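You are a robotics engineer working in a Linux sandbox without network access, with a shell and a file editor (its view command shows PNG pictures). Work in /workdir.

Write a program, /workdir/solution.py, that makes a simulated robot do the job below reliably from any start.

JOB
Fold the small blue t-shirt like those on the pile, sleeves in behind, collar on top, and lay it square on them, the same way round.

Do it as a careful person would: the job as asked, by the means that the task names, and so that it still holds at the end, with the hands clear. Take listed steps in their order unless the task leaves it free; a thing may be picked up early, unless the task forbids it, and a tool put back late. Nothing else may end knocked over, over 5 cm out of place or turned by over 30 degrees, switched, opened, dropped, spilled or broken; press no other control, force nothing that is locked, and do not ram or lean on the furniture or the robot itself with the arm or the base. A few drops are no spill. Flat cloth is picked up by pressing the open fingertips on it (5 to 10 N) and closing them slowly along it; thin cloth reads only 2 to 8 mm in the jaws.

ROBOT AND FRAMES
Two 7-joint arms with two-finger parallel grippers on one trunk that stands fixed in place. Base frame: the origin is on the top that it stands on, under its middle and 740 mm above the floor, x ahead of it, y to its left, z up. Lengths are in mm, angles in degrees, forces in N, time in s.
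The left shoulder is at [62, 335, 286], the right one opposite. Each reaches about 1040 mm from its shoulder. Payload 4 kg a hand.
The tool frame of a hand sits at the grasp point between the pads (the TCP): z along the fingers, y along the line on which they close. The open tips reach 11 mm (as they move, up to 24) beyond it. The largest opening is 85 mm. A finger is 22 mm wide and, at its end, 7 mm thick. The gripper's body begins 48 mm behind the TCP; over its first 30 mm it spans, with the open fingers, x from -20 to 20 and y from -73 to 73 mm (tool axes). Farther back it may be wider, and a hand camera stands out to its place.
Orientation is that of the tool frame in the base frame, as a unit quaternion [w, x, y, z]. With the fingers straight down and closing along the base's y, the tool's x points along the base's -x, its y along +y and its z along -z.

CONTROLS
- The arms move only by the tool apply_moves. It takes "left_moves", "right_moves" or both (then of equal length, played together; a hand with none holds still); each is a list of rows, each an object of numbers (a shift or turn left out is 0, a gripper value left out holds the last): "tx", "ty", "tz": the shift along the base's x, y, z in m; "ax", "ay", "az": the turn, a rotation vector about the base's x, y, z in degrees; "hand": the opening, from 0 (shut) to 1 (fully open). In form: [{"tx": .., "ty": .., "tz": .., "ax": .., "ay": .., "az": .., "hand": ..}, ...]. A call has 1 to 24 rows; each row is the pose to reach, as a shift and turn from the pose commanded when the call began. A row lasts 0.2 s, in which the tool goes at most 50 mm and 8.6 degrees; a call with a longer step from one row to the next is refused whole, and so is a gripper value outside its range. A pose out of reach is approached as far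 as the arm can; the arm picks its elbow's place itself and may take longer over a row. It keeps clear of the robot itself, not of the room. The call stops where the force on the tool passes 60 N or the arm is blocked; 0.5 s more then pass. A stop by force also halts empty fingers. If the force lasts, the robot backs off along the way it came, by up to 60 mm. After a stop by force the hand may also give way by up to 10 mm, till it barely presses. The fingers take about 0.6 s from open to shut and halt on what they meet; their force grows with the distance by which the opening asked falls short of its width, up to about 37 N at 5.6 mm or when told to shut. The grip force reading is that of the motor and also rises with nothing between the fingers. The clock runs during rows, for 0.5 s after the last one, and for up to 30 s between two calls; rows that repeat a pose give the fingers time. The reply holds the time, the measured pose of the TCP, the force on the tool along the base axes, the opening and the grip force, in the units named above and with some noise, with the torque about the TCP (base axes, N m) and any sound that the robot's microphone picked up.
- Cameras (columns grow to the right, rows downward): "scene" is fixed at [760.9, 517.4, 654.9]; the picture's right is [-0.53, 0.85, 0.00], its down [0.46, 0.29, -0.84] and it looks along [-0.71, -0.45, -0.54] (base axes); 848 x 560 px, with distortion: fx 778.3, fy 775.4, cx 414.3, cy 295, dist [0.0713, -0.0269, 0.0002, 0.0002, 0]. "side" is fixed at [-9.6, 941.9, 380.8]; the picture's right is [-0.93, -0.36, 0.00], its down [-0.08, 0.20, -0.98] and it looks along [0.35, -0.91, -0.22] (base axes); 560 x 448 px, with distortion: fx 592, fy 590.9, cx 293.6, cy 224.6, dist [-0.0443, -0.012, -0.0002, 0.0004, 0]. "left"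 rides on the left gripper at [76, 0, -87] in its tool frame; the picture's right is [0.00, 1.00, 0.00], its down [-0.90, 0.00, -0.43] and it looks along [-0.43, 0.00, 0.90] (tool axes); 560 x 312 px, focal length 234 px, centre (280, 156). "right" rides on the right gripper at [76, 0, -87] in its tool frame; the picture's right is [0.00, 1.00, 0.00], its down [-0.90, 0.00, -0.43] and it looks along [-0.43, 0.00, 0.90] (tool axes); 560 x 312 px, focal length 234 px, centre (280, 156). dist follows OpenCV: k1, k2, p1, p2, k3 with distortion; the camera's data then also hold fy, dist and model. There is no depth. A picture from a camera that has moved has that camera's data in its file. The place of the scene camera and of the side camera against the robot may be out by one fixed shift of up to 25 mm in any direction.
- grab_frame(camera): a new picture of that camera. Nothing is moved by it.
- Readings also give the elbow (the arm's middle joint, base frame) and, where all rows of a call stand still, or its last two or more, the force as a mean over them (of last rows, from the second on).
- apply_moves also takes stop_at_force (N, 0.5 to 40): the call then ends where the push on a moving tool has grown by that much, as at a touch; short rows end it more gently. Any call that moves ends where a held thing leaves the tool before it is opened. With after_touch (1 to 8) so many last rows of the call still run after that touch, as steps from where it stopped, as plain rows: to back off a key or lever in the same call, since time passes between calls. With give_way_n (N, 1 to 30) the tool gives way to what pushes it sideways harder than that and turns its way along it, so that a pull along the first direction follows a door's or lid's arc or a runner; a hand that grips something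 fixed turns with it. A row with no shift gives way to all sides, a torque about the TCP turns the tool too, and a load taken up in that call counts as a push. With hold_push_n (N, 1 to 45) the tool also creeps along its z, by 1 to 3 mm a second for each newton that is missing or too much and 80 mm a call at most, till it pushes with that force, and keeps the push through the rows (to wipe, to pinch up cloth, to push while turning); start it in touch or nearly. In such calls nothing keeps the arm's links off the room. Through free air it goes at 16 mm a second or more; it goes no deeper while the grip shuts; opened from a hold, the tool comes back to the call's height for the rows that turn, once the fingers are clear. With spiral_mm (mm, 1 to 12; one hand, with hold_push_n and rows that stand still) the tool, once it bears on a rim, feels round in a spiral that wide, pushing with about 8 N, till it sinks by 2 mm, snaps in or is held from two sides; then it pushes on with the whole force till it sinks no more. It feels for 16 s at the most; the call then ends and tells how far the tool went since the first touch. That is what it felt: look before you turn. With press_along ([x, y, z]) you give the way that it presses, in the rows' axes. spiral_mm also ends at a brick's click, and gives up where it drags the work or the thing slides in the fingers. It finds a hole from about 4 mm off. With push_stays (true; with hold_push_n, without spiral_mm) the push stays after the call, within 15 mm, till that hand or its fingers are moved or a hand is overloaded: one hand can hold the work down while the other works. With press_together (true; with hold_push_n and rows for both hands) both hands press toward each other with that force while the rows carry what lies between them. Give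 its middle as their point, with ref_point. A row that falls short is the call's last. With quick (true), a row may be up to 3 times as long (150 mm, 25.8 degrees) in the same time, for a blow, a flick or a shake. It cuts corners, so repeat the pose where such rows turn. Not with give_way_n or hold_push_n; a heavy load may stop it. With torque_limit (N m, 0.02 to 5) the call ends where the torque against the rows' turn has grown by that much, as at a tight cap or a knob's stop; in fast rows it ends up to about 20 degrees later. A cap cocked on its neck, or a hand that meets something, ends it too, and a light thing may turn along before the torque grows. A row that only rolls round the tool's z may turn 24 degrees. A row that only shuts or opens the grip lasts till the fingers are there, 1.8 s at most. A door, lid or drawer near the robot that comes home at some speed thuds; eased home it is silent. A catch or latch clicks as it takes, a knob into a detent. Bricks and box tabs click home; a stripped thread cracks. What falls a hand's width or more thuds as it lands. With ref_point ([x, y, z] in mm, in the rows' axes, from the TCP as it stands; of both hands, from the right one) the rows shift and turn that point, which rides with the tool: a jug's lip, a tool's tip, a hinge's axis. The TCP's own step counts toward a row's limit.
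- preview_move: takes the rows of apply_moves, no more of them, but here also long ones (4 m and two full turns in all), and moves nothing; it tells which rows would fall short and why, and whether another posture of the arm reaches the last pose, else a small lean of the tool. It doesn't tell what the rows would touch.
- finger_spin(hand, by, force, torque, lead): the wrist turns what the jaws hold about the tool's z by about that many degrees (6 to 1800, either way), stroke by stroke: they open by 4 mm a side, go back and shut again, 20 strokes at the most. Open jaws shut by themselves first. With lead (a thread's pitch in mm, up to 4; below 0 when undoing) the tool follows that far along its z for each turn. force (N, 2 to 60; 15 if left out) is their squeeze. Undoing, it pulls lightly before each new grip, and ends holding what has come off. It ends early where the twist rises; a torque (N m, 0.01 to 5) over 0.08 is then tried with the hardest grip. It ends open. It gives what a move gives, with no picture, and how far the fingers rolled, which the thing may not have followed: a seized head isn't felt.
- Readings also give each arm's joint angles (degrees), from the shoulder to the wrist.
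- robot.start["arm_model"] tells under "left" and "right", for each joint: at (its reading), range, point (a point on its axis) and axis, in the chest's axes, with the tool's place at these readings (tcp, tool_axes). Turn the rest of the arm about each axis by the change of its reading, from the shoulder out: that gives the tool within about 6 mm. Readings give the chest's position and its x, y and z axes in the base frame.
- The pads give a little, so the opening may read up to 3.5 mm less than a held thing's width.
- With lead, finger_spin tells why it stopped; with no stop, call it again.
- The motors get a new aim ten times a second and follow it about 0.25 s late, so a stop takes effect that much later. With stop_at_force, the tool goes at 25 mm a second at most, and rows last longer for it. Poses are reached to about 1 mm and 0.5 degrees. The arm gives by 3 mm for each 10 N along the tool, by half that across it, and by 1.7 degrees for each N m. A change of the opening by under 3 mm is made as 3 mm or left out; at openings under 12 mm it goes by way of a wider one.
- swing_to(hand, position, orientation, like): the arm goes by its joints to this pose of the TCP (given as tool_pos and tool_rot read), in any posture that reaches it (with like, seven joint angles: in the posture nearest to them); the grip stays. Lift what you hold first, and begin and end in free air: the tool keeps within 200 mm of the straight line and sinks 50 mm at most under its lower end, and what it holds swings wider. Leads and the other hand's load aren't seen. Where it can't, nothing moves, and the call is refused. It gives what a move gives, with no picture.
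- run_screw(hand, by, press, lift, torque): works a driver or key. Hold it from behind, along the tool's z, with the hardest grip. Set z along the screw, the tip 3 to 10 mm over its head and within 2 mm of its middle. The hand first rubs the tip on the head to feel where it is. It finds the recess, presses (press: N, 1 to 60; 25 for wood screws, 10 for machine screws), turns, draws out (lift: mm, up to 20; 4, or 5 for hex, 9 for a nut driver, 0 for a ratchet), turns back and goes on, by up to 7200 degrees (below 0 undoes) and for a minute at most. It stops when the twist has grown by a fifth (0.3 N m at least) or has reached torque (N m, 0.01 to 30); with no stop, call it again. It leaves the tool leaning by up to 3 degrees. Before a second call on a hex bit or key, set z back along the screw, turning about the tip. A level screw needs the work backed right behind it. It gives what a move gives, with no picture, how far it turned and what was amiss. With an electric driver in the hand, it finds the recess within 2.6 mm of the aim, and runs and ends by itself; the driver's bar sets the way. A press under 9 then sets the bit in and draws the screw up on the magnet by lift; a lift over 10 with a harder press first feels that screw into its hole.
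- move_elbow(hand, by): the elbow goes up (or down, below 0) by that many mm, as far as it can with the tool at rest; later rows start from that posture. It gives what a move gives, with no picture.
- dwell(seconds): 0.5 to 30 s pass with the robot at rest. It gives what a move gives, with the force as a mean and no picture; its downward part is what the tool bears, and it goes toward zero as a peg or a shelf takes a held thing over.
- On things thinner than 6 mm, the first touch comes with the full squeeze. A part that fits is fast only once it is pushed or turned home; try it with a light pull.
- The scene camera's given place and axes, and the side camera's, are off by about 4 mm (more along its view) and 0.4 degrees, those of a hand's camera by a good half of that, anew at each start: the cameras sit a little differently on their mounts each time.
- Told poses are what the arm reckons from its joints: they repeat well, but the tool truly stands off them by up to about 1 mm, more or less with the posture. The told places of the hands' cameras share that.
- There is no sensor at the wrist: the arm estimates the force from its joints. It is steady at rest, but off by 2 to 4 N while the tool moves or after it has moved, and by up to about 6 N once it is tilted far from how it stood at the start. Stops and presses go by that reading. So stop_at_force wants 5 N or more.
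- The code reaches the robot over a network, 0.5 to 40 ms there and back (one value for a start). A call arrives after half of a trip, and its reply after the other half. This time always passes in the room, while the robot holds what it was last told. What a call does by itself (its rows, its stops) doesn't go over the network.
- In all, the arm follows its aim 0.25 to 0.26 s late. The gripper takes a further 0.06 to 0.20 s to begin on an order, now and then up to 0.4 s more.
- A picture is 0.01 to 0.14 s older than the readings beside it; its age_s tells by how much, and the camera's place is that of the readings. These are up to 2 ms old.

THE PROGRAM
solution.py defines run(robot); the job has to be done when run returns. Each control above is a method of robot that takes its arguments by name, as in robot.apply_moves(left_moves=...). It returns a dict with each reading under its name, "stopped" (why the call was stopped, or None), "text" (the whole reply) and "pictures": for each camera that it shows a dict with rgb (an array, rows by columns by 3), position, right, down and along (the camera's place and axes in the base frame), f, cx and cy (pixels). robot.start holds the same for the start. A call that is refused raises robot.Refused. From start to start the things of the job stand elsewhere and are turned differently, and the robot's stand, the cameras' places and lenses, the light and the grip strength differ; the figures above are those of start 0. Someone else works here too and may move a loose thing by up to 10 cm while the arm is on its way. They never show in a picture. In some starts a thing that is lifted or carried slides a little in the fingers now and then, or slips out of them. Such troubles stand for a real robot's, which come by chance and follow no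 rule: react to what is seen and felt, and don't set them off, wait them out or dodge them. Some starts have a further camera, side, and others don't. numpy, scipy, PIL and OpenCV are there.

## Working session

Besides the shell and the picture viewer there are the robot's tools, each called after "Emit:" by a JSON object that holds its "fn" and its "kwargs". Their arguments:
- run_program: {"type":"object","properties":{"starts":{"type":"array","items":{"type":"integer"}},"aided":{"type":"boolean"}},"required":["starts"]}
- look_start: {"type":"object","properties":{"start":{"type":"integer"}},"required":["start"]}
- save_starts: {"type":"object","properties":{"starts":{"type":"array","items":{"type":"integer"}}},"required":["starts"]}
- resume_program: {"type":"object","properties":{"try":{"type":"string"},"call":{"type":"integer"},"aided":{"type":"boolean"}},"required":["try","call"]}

Start 0 reads:
clock: 0.0
left_tool_pos: [413.8, 457.1, 360.9]
left_tool_rot: [0.001, -0.001, 1.0, -0.001]
left_wrist_force: [0.0, 0.0, 0.0]
left_ft_torque: [0.0, 0.0, 0.0]
left_width: 85.2
left_grasp_force: 0.1
left_joint angles: [16.2, 9.7, 44.2, 88.2, -6.9, 84.8, -151.9]
left_elbow: [134.1, 315.9, 700.0]
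right_tool_pos: [375.7, 29.8, 311.4]
right_tool_rot: [0.001, 0.0, 1.0, 0.0]
right_wrist_force: [0.0, 0.0, 0.0]
right_ft_torque: [0.0, 0.0, 0.0]
right_width: 85.2
right_grasp_force: 0.0
right_joint angles: [48.1, 23.6, -0.8, 75.7, 0.4, 80.7, 131.1]
right_elbow: [176.1, -208.1, 671.1]
chest position: [-0.1, 0.0, 285.9]
chest axes: [[1.0, 0.0, 0.0], [0.0, 1.0, 0.0], [0.0, 0.0, 1.0]]
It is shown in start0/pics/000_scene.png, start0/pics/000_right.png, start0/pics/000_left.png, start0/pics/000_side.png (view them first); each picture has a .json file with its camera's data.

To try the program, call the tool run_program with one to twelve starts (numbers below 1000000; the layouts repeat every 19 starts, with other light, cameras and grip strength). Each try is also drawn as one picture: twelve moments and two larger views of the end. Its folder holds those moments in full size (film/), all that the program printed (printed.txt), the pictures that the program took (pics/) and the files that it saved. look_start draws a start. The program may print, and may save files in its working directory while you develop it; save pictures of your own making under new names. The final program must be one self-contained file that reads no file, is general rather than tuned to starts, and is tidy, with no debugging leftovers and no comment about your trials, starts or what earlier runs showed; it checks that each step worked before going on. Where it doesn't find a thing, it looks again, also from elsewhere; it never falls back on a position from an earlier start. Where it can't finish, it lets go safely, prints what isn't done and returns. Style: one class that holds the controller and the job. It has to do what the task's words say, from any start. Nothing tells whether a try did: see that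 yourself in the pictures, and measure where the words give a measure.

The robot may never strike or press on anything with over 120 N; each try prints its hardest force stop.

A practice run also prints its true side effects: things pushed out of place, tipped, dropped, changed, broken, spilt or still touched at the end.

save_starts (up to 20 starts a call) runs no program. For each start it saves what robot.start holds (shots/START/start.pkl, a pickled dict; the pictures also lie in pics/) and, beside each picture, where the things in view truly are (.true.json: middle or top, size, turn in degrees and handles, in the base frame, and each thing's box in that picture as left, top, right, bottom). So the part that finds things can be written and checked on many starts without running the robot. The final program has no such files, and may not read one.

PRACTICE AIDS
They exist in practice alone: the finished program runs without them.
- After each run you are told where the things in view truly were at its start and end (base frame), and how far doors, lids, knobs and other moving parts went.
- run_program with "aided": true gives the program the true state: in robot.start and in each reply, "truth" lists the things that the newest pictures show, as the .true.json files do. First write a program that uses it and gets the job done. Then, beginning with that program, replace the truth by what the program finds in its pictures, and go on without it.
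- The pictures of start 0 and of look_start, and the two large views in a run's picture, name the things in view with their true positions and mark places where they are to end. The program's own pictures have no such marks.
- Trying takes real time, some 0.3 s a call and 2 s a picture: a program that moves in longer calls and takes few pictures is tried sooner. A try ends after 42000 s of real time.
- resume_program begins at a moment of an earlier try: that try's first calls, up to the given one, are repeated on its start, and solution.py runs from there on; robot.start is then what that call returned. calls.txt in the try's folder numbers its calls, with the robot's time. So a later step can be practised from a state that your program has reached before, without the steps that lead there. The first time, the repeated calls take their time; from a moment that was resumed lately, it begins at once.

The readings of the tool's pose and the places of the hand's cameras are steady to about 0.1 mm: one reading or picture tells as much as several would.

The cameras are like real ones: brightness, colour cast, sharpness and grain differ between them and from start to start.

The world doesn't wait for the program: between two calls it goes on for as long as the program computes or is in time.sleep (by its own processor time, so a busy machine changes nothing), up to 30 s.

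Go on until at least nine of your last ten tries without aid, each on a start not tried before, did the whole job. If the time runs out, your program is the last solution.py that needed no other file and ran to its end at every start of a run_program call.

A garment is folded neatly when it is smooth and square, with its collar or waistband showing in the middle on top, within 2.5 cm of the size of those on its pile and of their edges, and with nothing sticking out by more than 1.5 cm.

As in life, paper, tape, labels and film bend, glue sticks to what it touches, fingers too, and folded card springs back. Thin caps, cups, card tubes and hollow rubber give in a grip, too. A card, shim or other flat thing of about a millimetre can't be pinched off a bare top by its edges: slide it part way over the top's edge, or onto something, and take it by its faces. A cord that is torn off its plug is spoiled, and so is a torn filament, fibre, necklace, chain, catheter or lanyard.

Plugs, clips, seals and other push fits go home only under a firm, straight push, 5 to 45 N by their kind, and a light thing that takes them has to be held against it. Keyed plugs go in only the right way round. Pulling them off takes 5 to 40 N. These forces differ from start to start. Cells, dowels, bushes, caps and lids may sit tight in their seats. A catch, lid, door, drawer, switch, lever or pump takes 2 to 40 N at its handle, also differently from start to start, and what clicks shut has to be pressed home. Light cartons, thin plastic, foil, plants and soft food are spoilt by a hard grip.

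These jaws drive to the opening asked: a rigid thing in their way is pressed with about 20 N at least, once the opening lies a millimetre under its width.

```bash
cd /workdir; ls -laR . | head -50; cat start0/pics/*.json; nproc; free -g; python3 -c "import cv2, scipy, numpy; print(cv2.__version__, scipy.__version__, numpy.__version__)"
```

```text
.:
total 16
drwxr-xr-x  4 agent agent 4096 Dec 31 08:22 .
drwxr-xr-x 22 root  root  4096 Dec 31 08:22 ..
drwxr-xr-x  2 agent agent 4096 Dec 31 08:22 pics
drwxr-xr-x  3 agent agent 4096 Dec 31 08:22 start0

./pics:
total 8
drwxr-xr-x 2 agent agent 4096 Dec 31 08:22 .
drwxr-xr-x 4 agent agent 4096 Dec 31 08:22 ..

./start0:
total 12
drwxr-xr-x 3 agent agent 4096 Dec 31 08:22 .
drwxr-xr-x 4 agent agent 4096 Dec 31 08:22 ..
drwxr-xr-x 2 agent agent 4096 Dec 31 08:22 pics

./start0/pics:
total 1552
drwxr-xr-x 2 agent agent   4096 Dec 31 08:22 .
drwxr-xr-x 3 agent agent   4096 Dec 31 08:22 ..
-rw-r--r-- 1 agent agent    193 Jan  1  1970 000_left.json
-rw-r--r-- 1 agent agent 300679 Jan  1  1970 000_left.png
-rw-r--r-- 1 agent agent    190 Jan  1  1970 000_right.json
-rw-r--r-- 1 agent agent 290247 Jan  1  1970 000_right.png
-rw-r--r-- 1 agent agent    272 Jan  1  1970 000_scene.json
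-rw-r--r-- 1 agent agent 671017 Jan  1  1970 000_scene.png
-rw-r--r-- 1 agent agent    273 Jan  1  1970 000_side.json
-rw-r--r-- 1 agent agent 297434 Jan  1  1970 000_side.png
{"position": [338.1, 457.3, 448.4], "right": [0.0006, 1.0, 0.0002], "down": [0.9026, -0.0007, 0.4306], "along": [0.4306, -0.0001, -0.9026], "f": 233.8, "cx": 280.0, "cy": 156.0, "age_s": 0.039}{"position": [299.7, 29.4, 397.8], "right": [0.0014, 1.0, 0.0008], "down": [0.9025, -0.0016, 0.4308], "along": [0.4308, 0.0002, -0.9025], "f": 233.8, "cx": 280.0, "cy": 156.0, "age_s": 0.04}{"position": [760.9, 517.4, 654.9], "right": [-0.5342, 0.8454, 0.0], "down": [0.4566, 0.2885, -0.8416], "along": [-0.7114, -0.4495, -0.5402], "f": 778.3, "cx": 414.3, "cy": 295.0, "fy": 775.4, "dist": [0.0713, -0.0269, 0.0002, 0.0002, 0], "model": "radial", "age_s": 0.03}{"position": [-9.6, 941.9, 380.8], "right": [-0.9329, -0.3603, 0.0], "down": [-0.079, 0.2046, -0.9756], "along": [0.3515, -0.9101, -0.2193], "f": 592.0, "cx": 293.6, "cy": 224.6, "fy": 590.9, "dist": [-0.0443, -0.012, -0.0002, 0.0004, 0], "model": "radial", "age_s": 0.024}2
               total        used        free      shared  buff/cache   available
Mem:               3           0           3           0           0           3
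Swap:              0           0           0
4.12.0 1.16.1 2.3.5
```

View /workdir/start0/pics/000_scene.png

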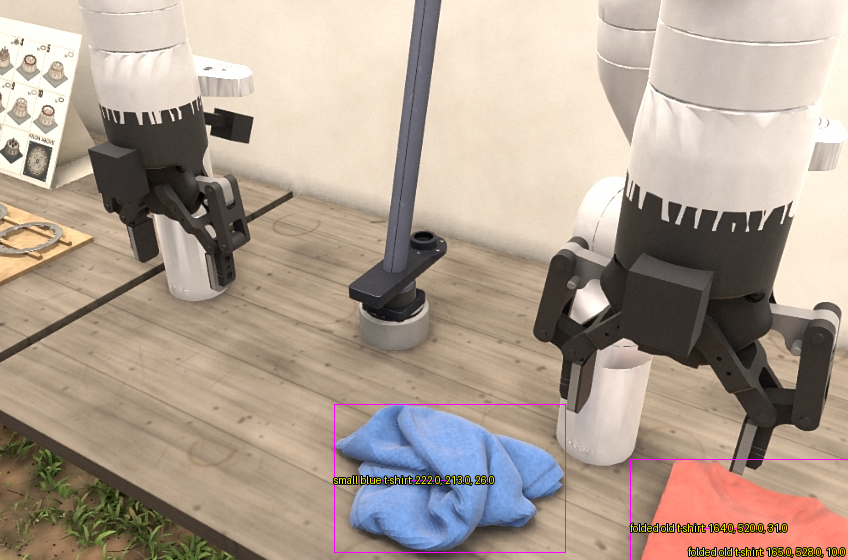

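View /workdir/start0/pics/000_right.png

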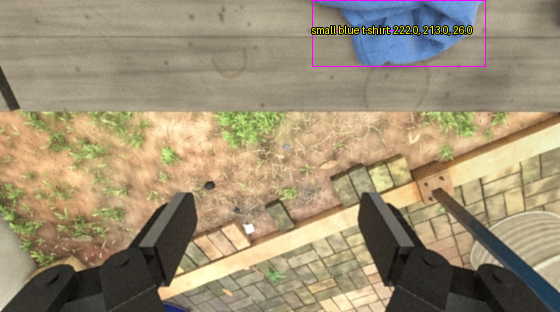

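View /workdir/start0/pics/000_left.png

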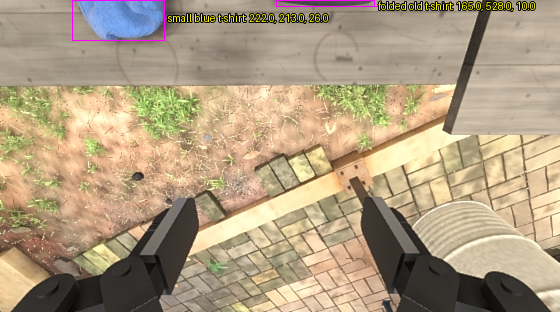

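View /workdir/start0/pics/000_side.png

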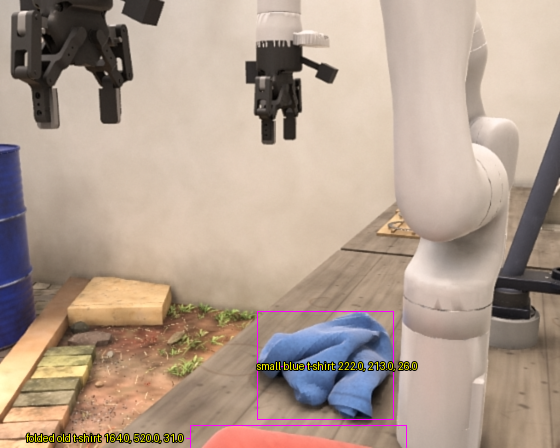

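Emit:
{"fn": "save_starts", "kwargs": {"starts": [0,1,2,3,4,5,6,7,8,9,10,11,12,13,14,15,16,17,18]}}

```text
shots/0: start.pkl, pics/000_scene.true.json, pics/000_right.true.json, pics/000_left.true.json, pics/000_side.true.json
shots/1: start.pkl, pics/000_scene.true.json, pics/000_right.true.json, pics/000_left.true.json, pics/000_side.true.json
shots/2: start.pkl, pics/000_scene.true.json, pics/000_right.true.json, pics/000_left.true.json, pics/000_side.true.json
shots/3: start.pkl, pics/000_scene.true.json, pics/000_right.true.json, pics/000_left.true.json, pics/000_side.true.json
shots/4: start.pkl, pics/000_scene.true.json, pics/000_right.true.json, pics/000_left.true.json, pics/000_side.true.json
shots/5: start.pkl, pics/000_scene.true.json, pics/000_right.true.json, pics/000_left.true.json, pics/000_side.true.json
shots/6: start.pkl, pics/000_scene.true.json, pics/000_right.true.json, pics/000_left.true.json, pics/000_side.true.json
shots/7: start.pkl, pics/000_scene.true.json, pics/000_right.true.json, pics/000_left.true.json, pics/000_side.true.json
shots/8: start.pkl, pics/000_scene.true.json, pics/000_right.true.json, pics/000_left.true.json, pics/000_side.true.json
shots/9: start.pkl, pics/000_scene.true.json, pics/000_right.true.json, pics/000_left.true.json, pics/000_side.true.json
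shots/10: start.pkl, pics/000_scene.true.json, pics/000_right.true.json, pics/000_left.true.json, pics/000_side.true.json
shots/11: start.pkl, pics/000_scene.true.json, pics/000_right.true.json, pics/000_left.true.json, pics/000_side.true.json
shots/12: start.pkl, pics/000_scene.true.json, pics/000_right.true.json, pics/000_left.true.json, pics/000_side.true.json
shots/13: start.pkl, pics/000_scene.true.json, pics/000_right.true.json, pics/000_left.true.json, pics/000_side.true.json
shots/14: start.pkl, pics/000_scene.true.json, pics/000_right.true.json, pics/000_left.true.json, pics/000_side.true.json
shots/15: start.pkl, pics/000_scene.true.json, pics/000_right.true.json, pics/000_left.true.json, pics/000_side.true.json
shots/16: start.pkl, pics/000_scene.true.json, pics/000_right.true.json, pics/000_left.true.json, pics/000_side.true.json
shots/17: start.pkl, pics/000_scene.true.json, pics/000_right.true.json, pics/000_left.true.json, pics/000_side.true.json
shots/18: start.pkl, pics/000_scene.true.json, pics/000_right.true.json, pics/000_left.true.json, pics/000_side.true.json
```

Emit:
{"fn": "look_start", "kwargs": {"start": 1}}

```text
clock: 0.0
left_tool_pos: [441.1, 609.4, 278.4]
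left_tool_rot: [0.0, 0.0, 1.0, 0.0]
left_wrist_force: [0.0, 0.0, 0.0]
left_ft_torque: [0.0, 0.0, 0.0]
left_width: 85.2
left_grasp_force: 0.1
left_joint angles: [-24.1, 24.0, 18.7, 82.1, -7.7, 75.1, -136.7]
left_elbow: [216.0, 406.0, 669.0]
right_tool_pos: [374.6, 30.8, 333.9]
right_tool_rot: [0.0, 0.0, 1.0, 0.0]
right_wrist_force: [0.0, 0.0, 0.0]
right_ft_torque: [0.0, 0.0, 0.0]
right_width: 85.2
right_grasp_force: 0.1
right_joint angles: [48.3, 23.3, -0.7, 72.0, 0.3, 84.8, 131.0]
right_elbow: [175.1, -208.9, 672.0]
chest position: [0.1, -0.1, 285.9]
chest axes: [[1.0, 0.0, 0.0], [0.0, 1.0, 0.0], [0.0, 0.0, 1.0]]
pictures: runs/002_start1/pics/000_scene.png, runs/002_start1/pics/000_right.png, runs/002_start1/pics/000_left.png, runs/002_start1/pics/000_side.png
```

```bash
cd /workdir; cat shots/0/pics/*.true.json; python3 -c "
import pickle
d=pickle.load(open('shots/0/start.pkl','rb'))
for k,v in d.items():
    if k!='pictures': print(k,':',v)
for k,v in d['pictures'].items(): print(k,{a:(b if a!='rgb' else b.shape) for a,b in v.items()})
"
python3 -c "
import cv2,numpy as np,json
ims=[]
for i in range(19):
    im=cv2.imread(f'shots/{i}/pics/000_scene.png'); im=cv2.resize(im,(480,317)); cv2.putText(im,str(i),(5,25),0,1,(0,0,255),2); ims.append(im)
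ims.append(ims[0]*0)
cv2.imwrite('pics/all_scene.png',np.vstack([np.hstack(ims[r*4:r*4+4]) for r in range(5)]))
"
```

```text
{"time_s": 0.0, "things": [{"name": "small blue t-shirt", "centre": [222.0, 213.0, 26.0], "corners": [[141.0, 321.0, 7.0], [169.0, 112.0, 8.0], [325.0, 158.0, 5.0], [298.0, 279.0, 31.0]], "top_z": 73.0, "own_corners": [[206.0, 223.0, 1.0], [229.0, 160.0, 1.0], [244.0, 121.0, 5.0], [170.0, 297.0, 1.0]], "lies_open": 0.24, "neck": [202.0, 100.0, 1.0], "box": [72, 0, 164, 40]}, {"name": "folded old t-shirt", "centre": [164.0, 520.0, 31.0], "size": [189.0, 229.0, 21.0], "yaw": 91.0, "tilt": 0, "foot_top_z": [21.0, 42.0]}, {"name": "folded old t-shirt", "centre": [165.0, 528.0, 10.0], "size": [189.0, 229.0, 21.0], "yaw": 89.0, "tilt": 0, "foot_top_z": [-2.0, 22.0], "box": [276, 0, 374, 6]}]}{"time_s": 0.0, "things": [{"name": "small blue t-shirt", "centre": [222.0, 213.0, 26.0], "corners": [[141.0, 321.0, 7.0], [169.0, 112.0, 8.0], [325.0, 158.0, 5.0], [298.0, 279.0, 31.0]], "top_z": 73.0, "own_corners": [[206.0, 223.0, 1.0], [229.0, 160.0, 1.0], [244.0, 121.0, 5.0], [170.0, 297.0, 1.0]], "lies_open": 0.24, "neck": [202.0, 100.0, 1.0], "box": [312, 0, 485, 66]}, {"name": "folded old t-shirt", "centre": [164.0, 520.0, 31.0], "size": [189.0, 229.0, 21.0], "yaw": 91.0, "tilt": 0, "foot_top_z": [21.0, 42.0]}, {"name": "folded old t-shirt", "centre": [165.0, 528.0, 10.0], "size": [189.0, 229.0, 21.0], "yaw": 89.0, "tilt": 0, "foot_top_z": [-2.0, 22.0]}]}{"time_s": 0.0, "things": [{"name": "small blue t-shirt", "centre": [222.0, 213.0, 26.0], "corners": [[141.0, 321.0, 7.0], [169.0, 112.0, 8.0], [325.0, 158.0, 5.0], [298.0, 279.0, 31.0]], "top_z": 73.0, "own_corners": [[206.0, 223.0, 1.0], [229.0, 160.0, 1.0], [244.0, 121.0, 5.0], [170.0, 297.0, 1.0]], "lies_open":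 0.24, "neck": [202.0, 100.0, 1.0], "box": [334, 404, 565, 552]}, {"name": "folded old t-shirt", "centre": [164.0, 520.0, 31.0], "size": [189.0, 229.0, 21.0], "yaw": 91.0, "tilt": 0, "foot_top_z": [21.0, 42.0], "box": [630, 459, 862, 597]}, {"name": "folded old t-shirt", "centre": [165.0, 528.0, 10.0], "size": [189.0, 229.0, 21.0], "yaw": 89.0, "tilt": 0, "foot_top_z": [-2.0, 22.0], "box": [849, 547, 866, 597]}]}{"time_s": 0.0, "things": [{"name": "small blue t-shirt", "centre": [222.0, 213.0, 26.0], "corners": [[141.0, 321.0, 7.0], [169.0, 112.0, 8.0], [325.0, 158.0, 5.0], [298.0, 279.0, 31.0]], "top_z": 73.0, "own_corners": [[206.0, 223.0, 1.0], [229.0, 160.0, 1.0], [244.0, 121.0, 5.0], [170.0, 297.0, 1.0]], "lies_open": 0.24, "neck": [202.0, 100.0, 1.0], "box": [257, 311, 393, 419]}, {"name": "folded old t-shirt", "centre": [164.0, 520.0, 31.0], "size": [189.0, 229.0, 21.0], "yaw": 91.0, "tilt": 0, "foot_top_z": [21.0, 42.0], "box": [190, 425, 406, 461]}, {"name": "folded old t-shirt", "centre": [165.0, 528.0, 10.0], "size": [189.0, 229.0, 21.0], "yaw": 89.0, "tilt": 0, "foot_top_z": [-2.0, 22.0]}]}stopped : None
text : clock: 0.0
left_tool_pos: [413.8, 457.1, 360.9]
left_tool_rot: [0.001, -0.001, 1.0, -0.001]
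left_wrist_force: [0.0, 0.0, 0.0]
left_ft_torque: [0.0, 0.0, 0.0]
left_width: 85.2
left_grasp_force: 0.1
left_joint angles: [16.2, 9.7, 44.2, 88.2, -6.9, 84.8, -151.9]
left_elbow: [134.1, 315.9, 700.0]
right_tool_pos: [375.7, 29.8, 311.4]
right_tool_rot: [0.001, 0.0, 1.0, 0.0]
right_wrist_force: [0.0, 0.0, 0.0]
right_ft_torque: [0.0, 0.0, 0.0]
right_width: 85.2
right_grasp_force: 0.0
right_joint angles: [48.1, 23.6, -0.8, 75.7, 0.4, 80.7, 131.1]
right_elbow: [176.1, -208.1, 671.1]
chest position: [-0.1, 0.0, 285.9]
chest axes: [[1.0, 0.0, 0.0], [0.0, 1.0, 0.0], [0.0, 0.0, 1.0]]
clock : 0.0
left_tool_pos : [413.8, 457.1, 360.9]
left_tool_rot : [0.001, -0.001, 1.0, -0.001]
left_wrist_force : [0.0, 0.0, 0.0]
left_ft_torque : [0.0, 0.0, 0.0]
left_width : 85.2
left_grasp_force : 0.1
left_joint angles : [16.2, 9.7, 44.2, 88.2, -6.9, 84.8, -151.9]
left_elbow : [134.1, 315.9, 700.0]
right_tool_pos : [375.7, 29.8, 311.4]
right_tool_rot : [0.001, 0.0, 1.0, 0.0]
right_wrist_force : [0.0, 0.0, 0.0]
right_ft_torque : [0.0, 0.0, 0.0]
right_width : 85.2
right_grasp_force : 0.0
right_joint angles : [48.1, 23.6, -0.8, 75.7, 0.4, 80.7, 131.1]
right_elbow : [176.1, -208.1, 671.1]
chest position : [-0.1, 0.0, 285.9]
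chest axes : [[1.0, 0.0, 0.0], [0.0, 1.0, 0.0], [0.0, 0.0, 1.0]]
arm_model : {'left': {'at': [16.24, 9.72, 44.2, 88.24, -6.87, 84.77, -151.9], 'range': [[-175.0, 175.0], [-126.0, 126.0], [-175.0, 175.0], [2.0, 145.0], [-175.0, 175.0], [-117.0, 117.0], [-175.0, 175.0]], 'point': [[60.0, 330.0, -128.3], [61.5, 335.2, 0.0], [97.4, 331.3, 207.4], [134.4, 315.8, 414.0], [320.3, 408.1, 394.4], [413.4, 457.8, 384.8], [413.7, 457.5, 217.3]], 'axis': [[0.0, 0.0, -1.0], [0.2797, 0.9601, 0.0], [0.162, -0.0472, 0.9857], [-0.4592, 0.8805, 0.1177], [0.878, 0.47, -0.0906], [-0.472, 0.8816, -0.0014], [0.0012, -0.001, -1.0]], 'slides': [False, False, False, False, False, False, False], 'tcp': [413.9, 457.3, 75.3], 'tool_axes': [[-1.0, -0.0011, -0.0012], [-0.0011, 1.0, -0.001], [0.0012, -0.001, -1.0]]}, 'right': {'at': [48.1, 23.58, -0.8, 75.69, 0.39, 80.71, 131.12], 'range': [[-175.0, 175.0], [-126.0, 126.0], [-175.0, 175.0], [2.0, 145.0], [-175.0, 175.0], [-117.0, 117.0], [-175.0, 175.0]], 'point': [[60.0, -330.0, -128.3], [64.0, -333.6, 0.0], [124.9, -275.2, 192.8], [176.4, -208.4, 385.7], [306.8, -49.2, 352.2], [375.4, 29.7, 335.1], [375.5, 29.7, 167.7]], 'axis': [[0.0, 0.0, 1.0], [-0.7443, 0.6678, 0.0], [-0.2671, -0.2978, -0.9165], [-0.7528, 0.6583, 0.0056], [-0.649, -0.7435, 0.161], [-0.7535, 0.6575, -0.0012], [-0.0012, 0.0005, 1.0]], 'slides': [False, False, False, False, False, False, False], 'tcp': [375.7, 29.7, 25.6], 'tool_axes': [[-1.0, -0.0003, -0.0012], [-0.0003, 1.0, -0.0005], [0.0012, -0.0005, -1.0]]}}
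scene {'position': array([760.9, 517.4, 654.9]), 'right': array([-0.5342,  0.8454,  0.    ]), 'down': array([ 0.4566,  0.2885, -0.8416]), 'along': array([-0.7114, -0.4495, -0.5402]), 'f': 778.3, 'cx': 414.3, 'cy': 295.0, 'fy': 775.4, 'dist': array([ 0.0713, -0.0269,  0.0002,  0.0002,  0.    ]), 'model': 'radial', 'age_s': 0.03, 'rgb': (560, 848, 3)}
right {'position': array([299.7,  29.4, 397.8]), 'right': array([1.4e-03, 1.0e+00, 8.0e-04]), 'down': array([ 0.9025, -0.0016,  0.4308]), 'along': array([ 4.308e-01,  2.000e-04, -9.025e-01]), 'f': 233.8, 'cx': 280.0, 'cy': 156.0, 'age_s': 0.04, 'rgb': (312, 560, 3)}
left {'position': array([338.1, 457.3, 448.4]), 'right': array([6.e-04, 1.e+00, 2.e-04]), 'down': array([ 9.026e-01, -7.000e-04,  4.306e-01]), 'along': array([ 4.306e-01, -1.000e-04, -9.026e-01]), 'f': 233.8, 'cx': 280.0, 'cy': 156.0, 'age_s': 0.039, 'rgb': (312, 560, 3)}
side {'position': array([ -9.6, 941.9, 380.8]), 'right': array([-0.9329, -0.3603,  0.    ]), 'down': array([-0.079 ,  0.2046, -0.9756]), 'along': array([ 0.3515, -0.9101, -0.2193]), 'f': 592.0, 'cx': 293.6, 'cy': 224.6, 'fy': 590.9, 'dist': array([-0.0443, -0.012 , -0.0002,  0.0004,  0.    ]), 'model': 'radial', 'age_s': 0.024, 'rgb': (448, 560, 3)}
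```

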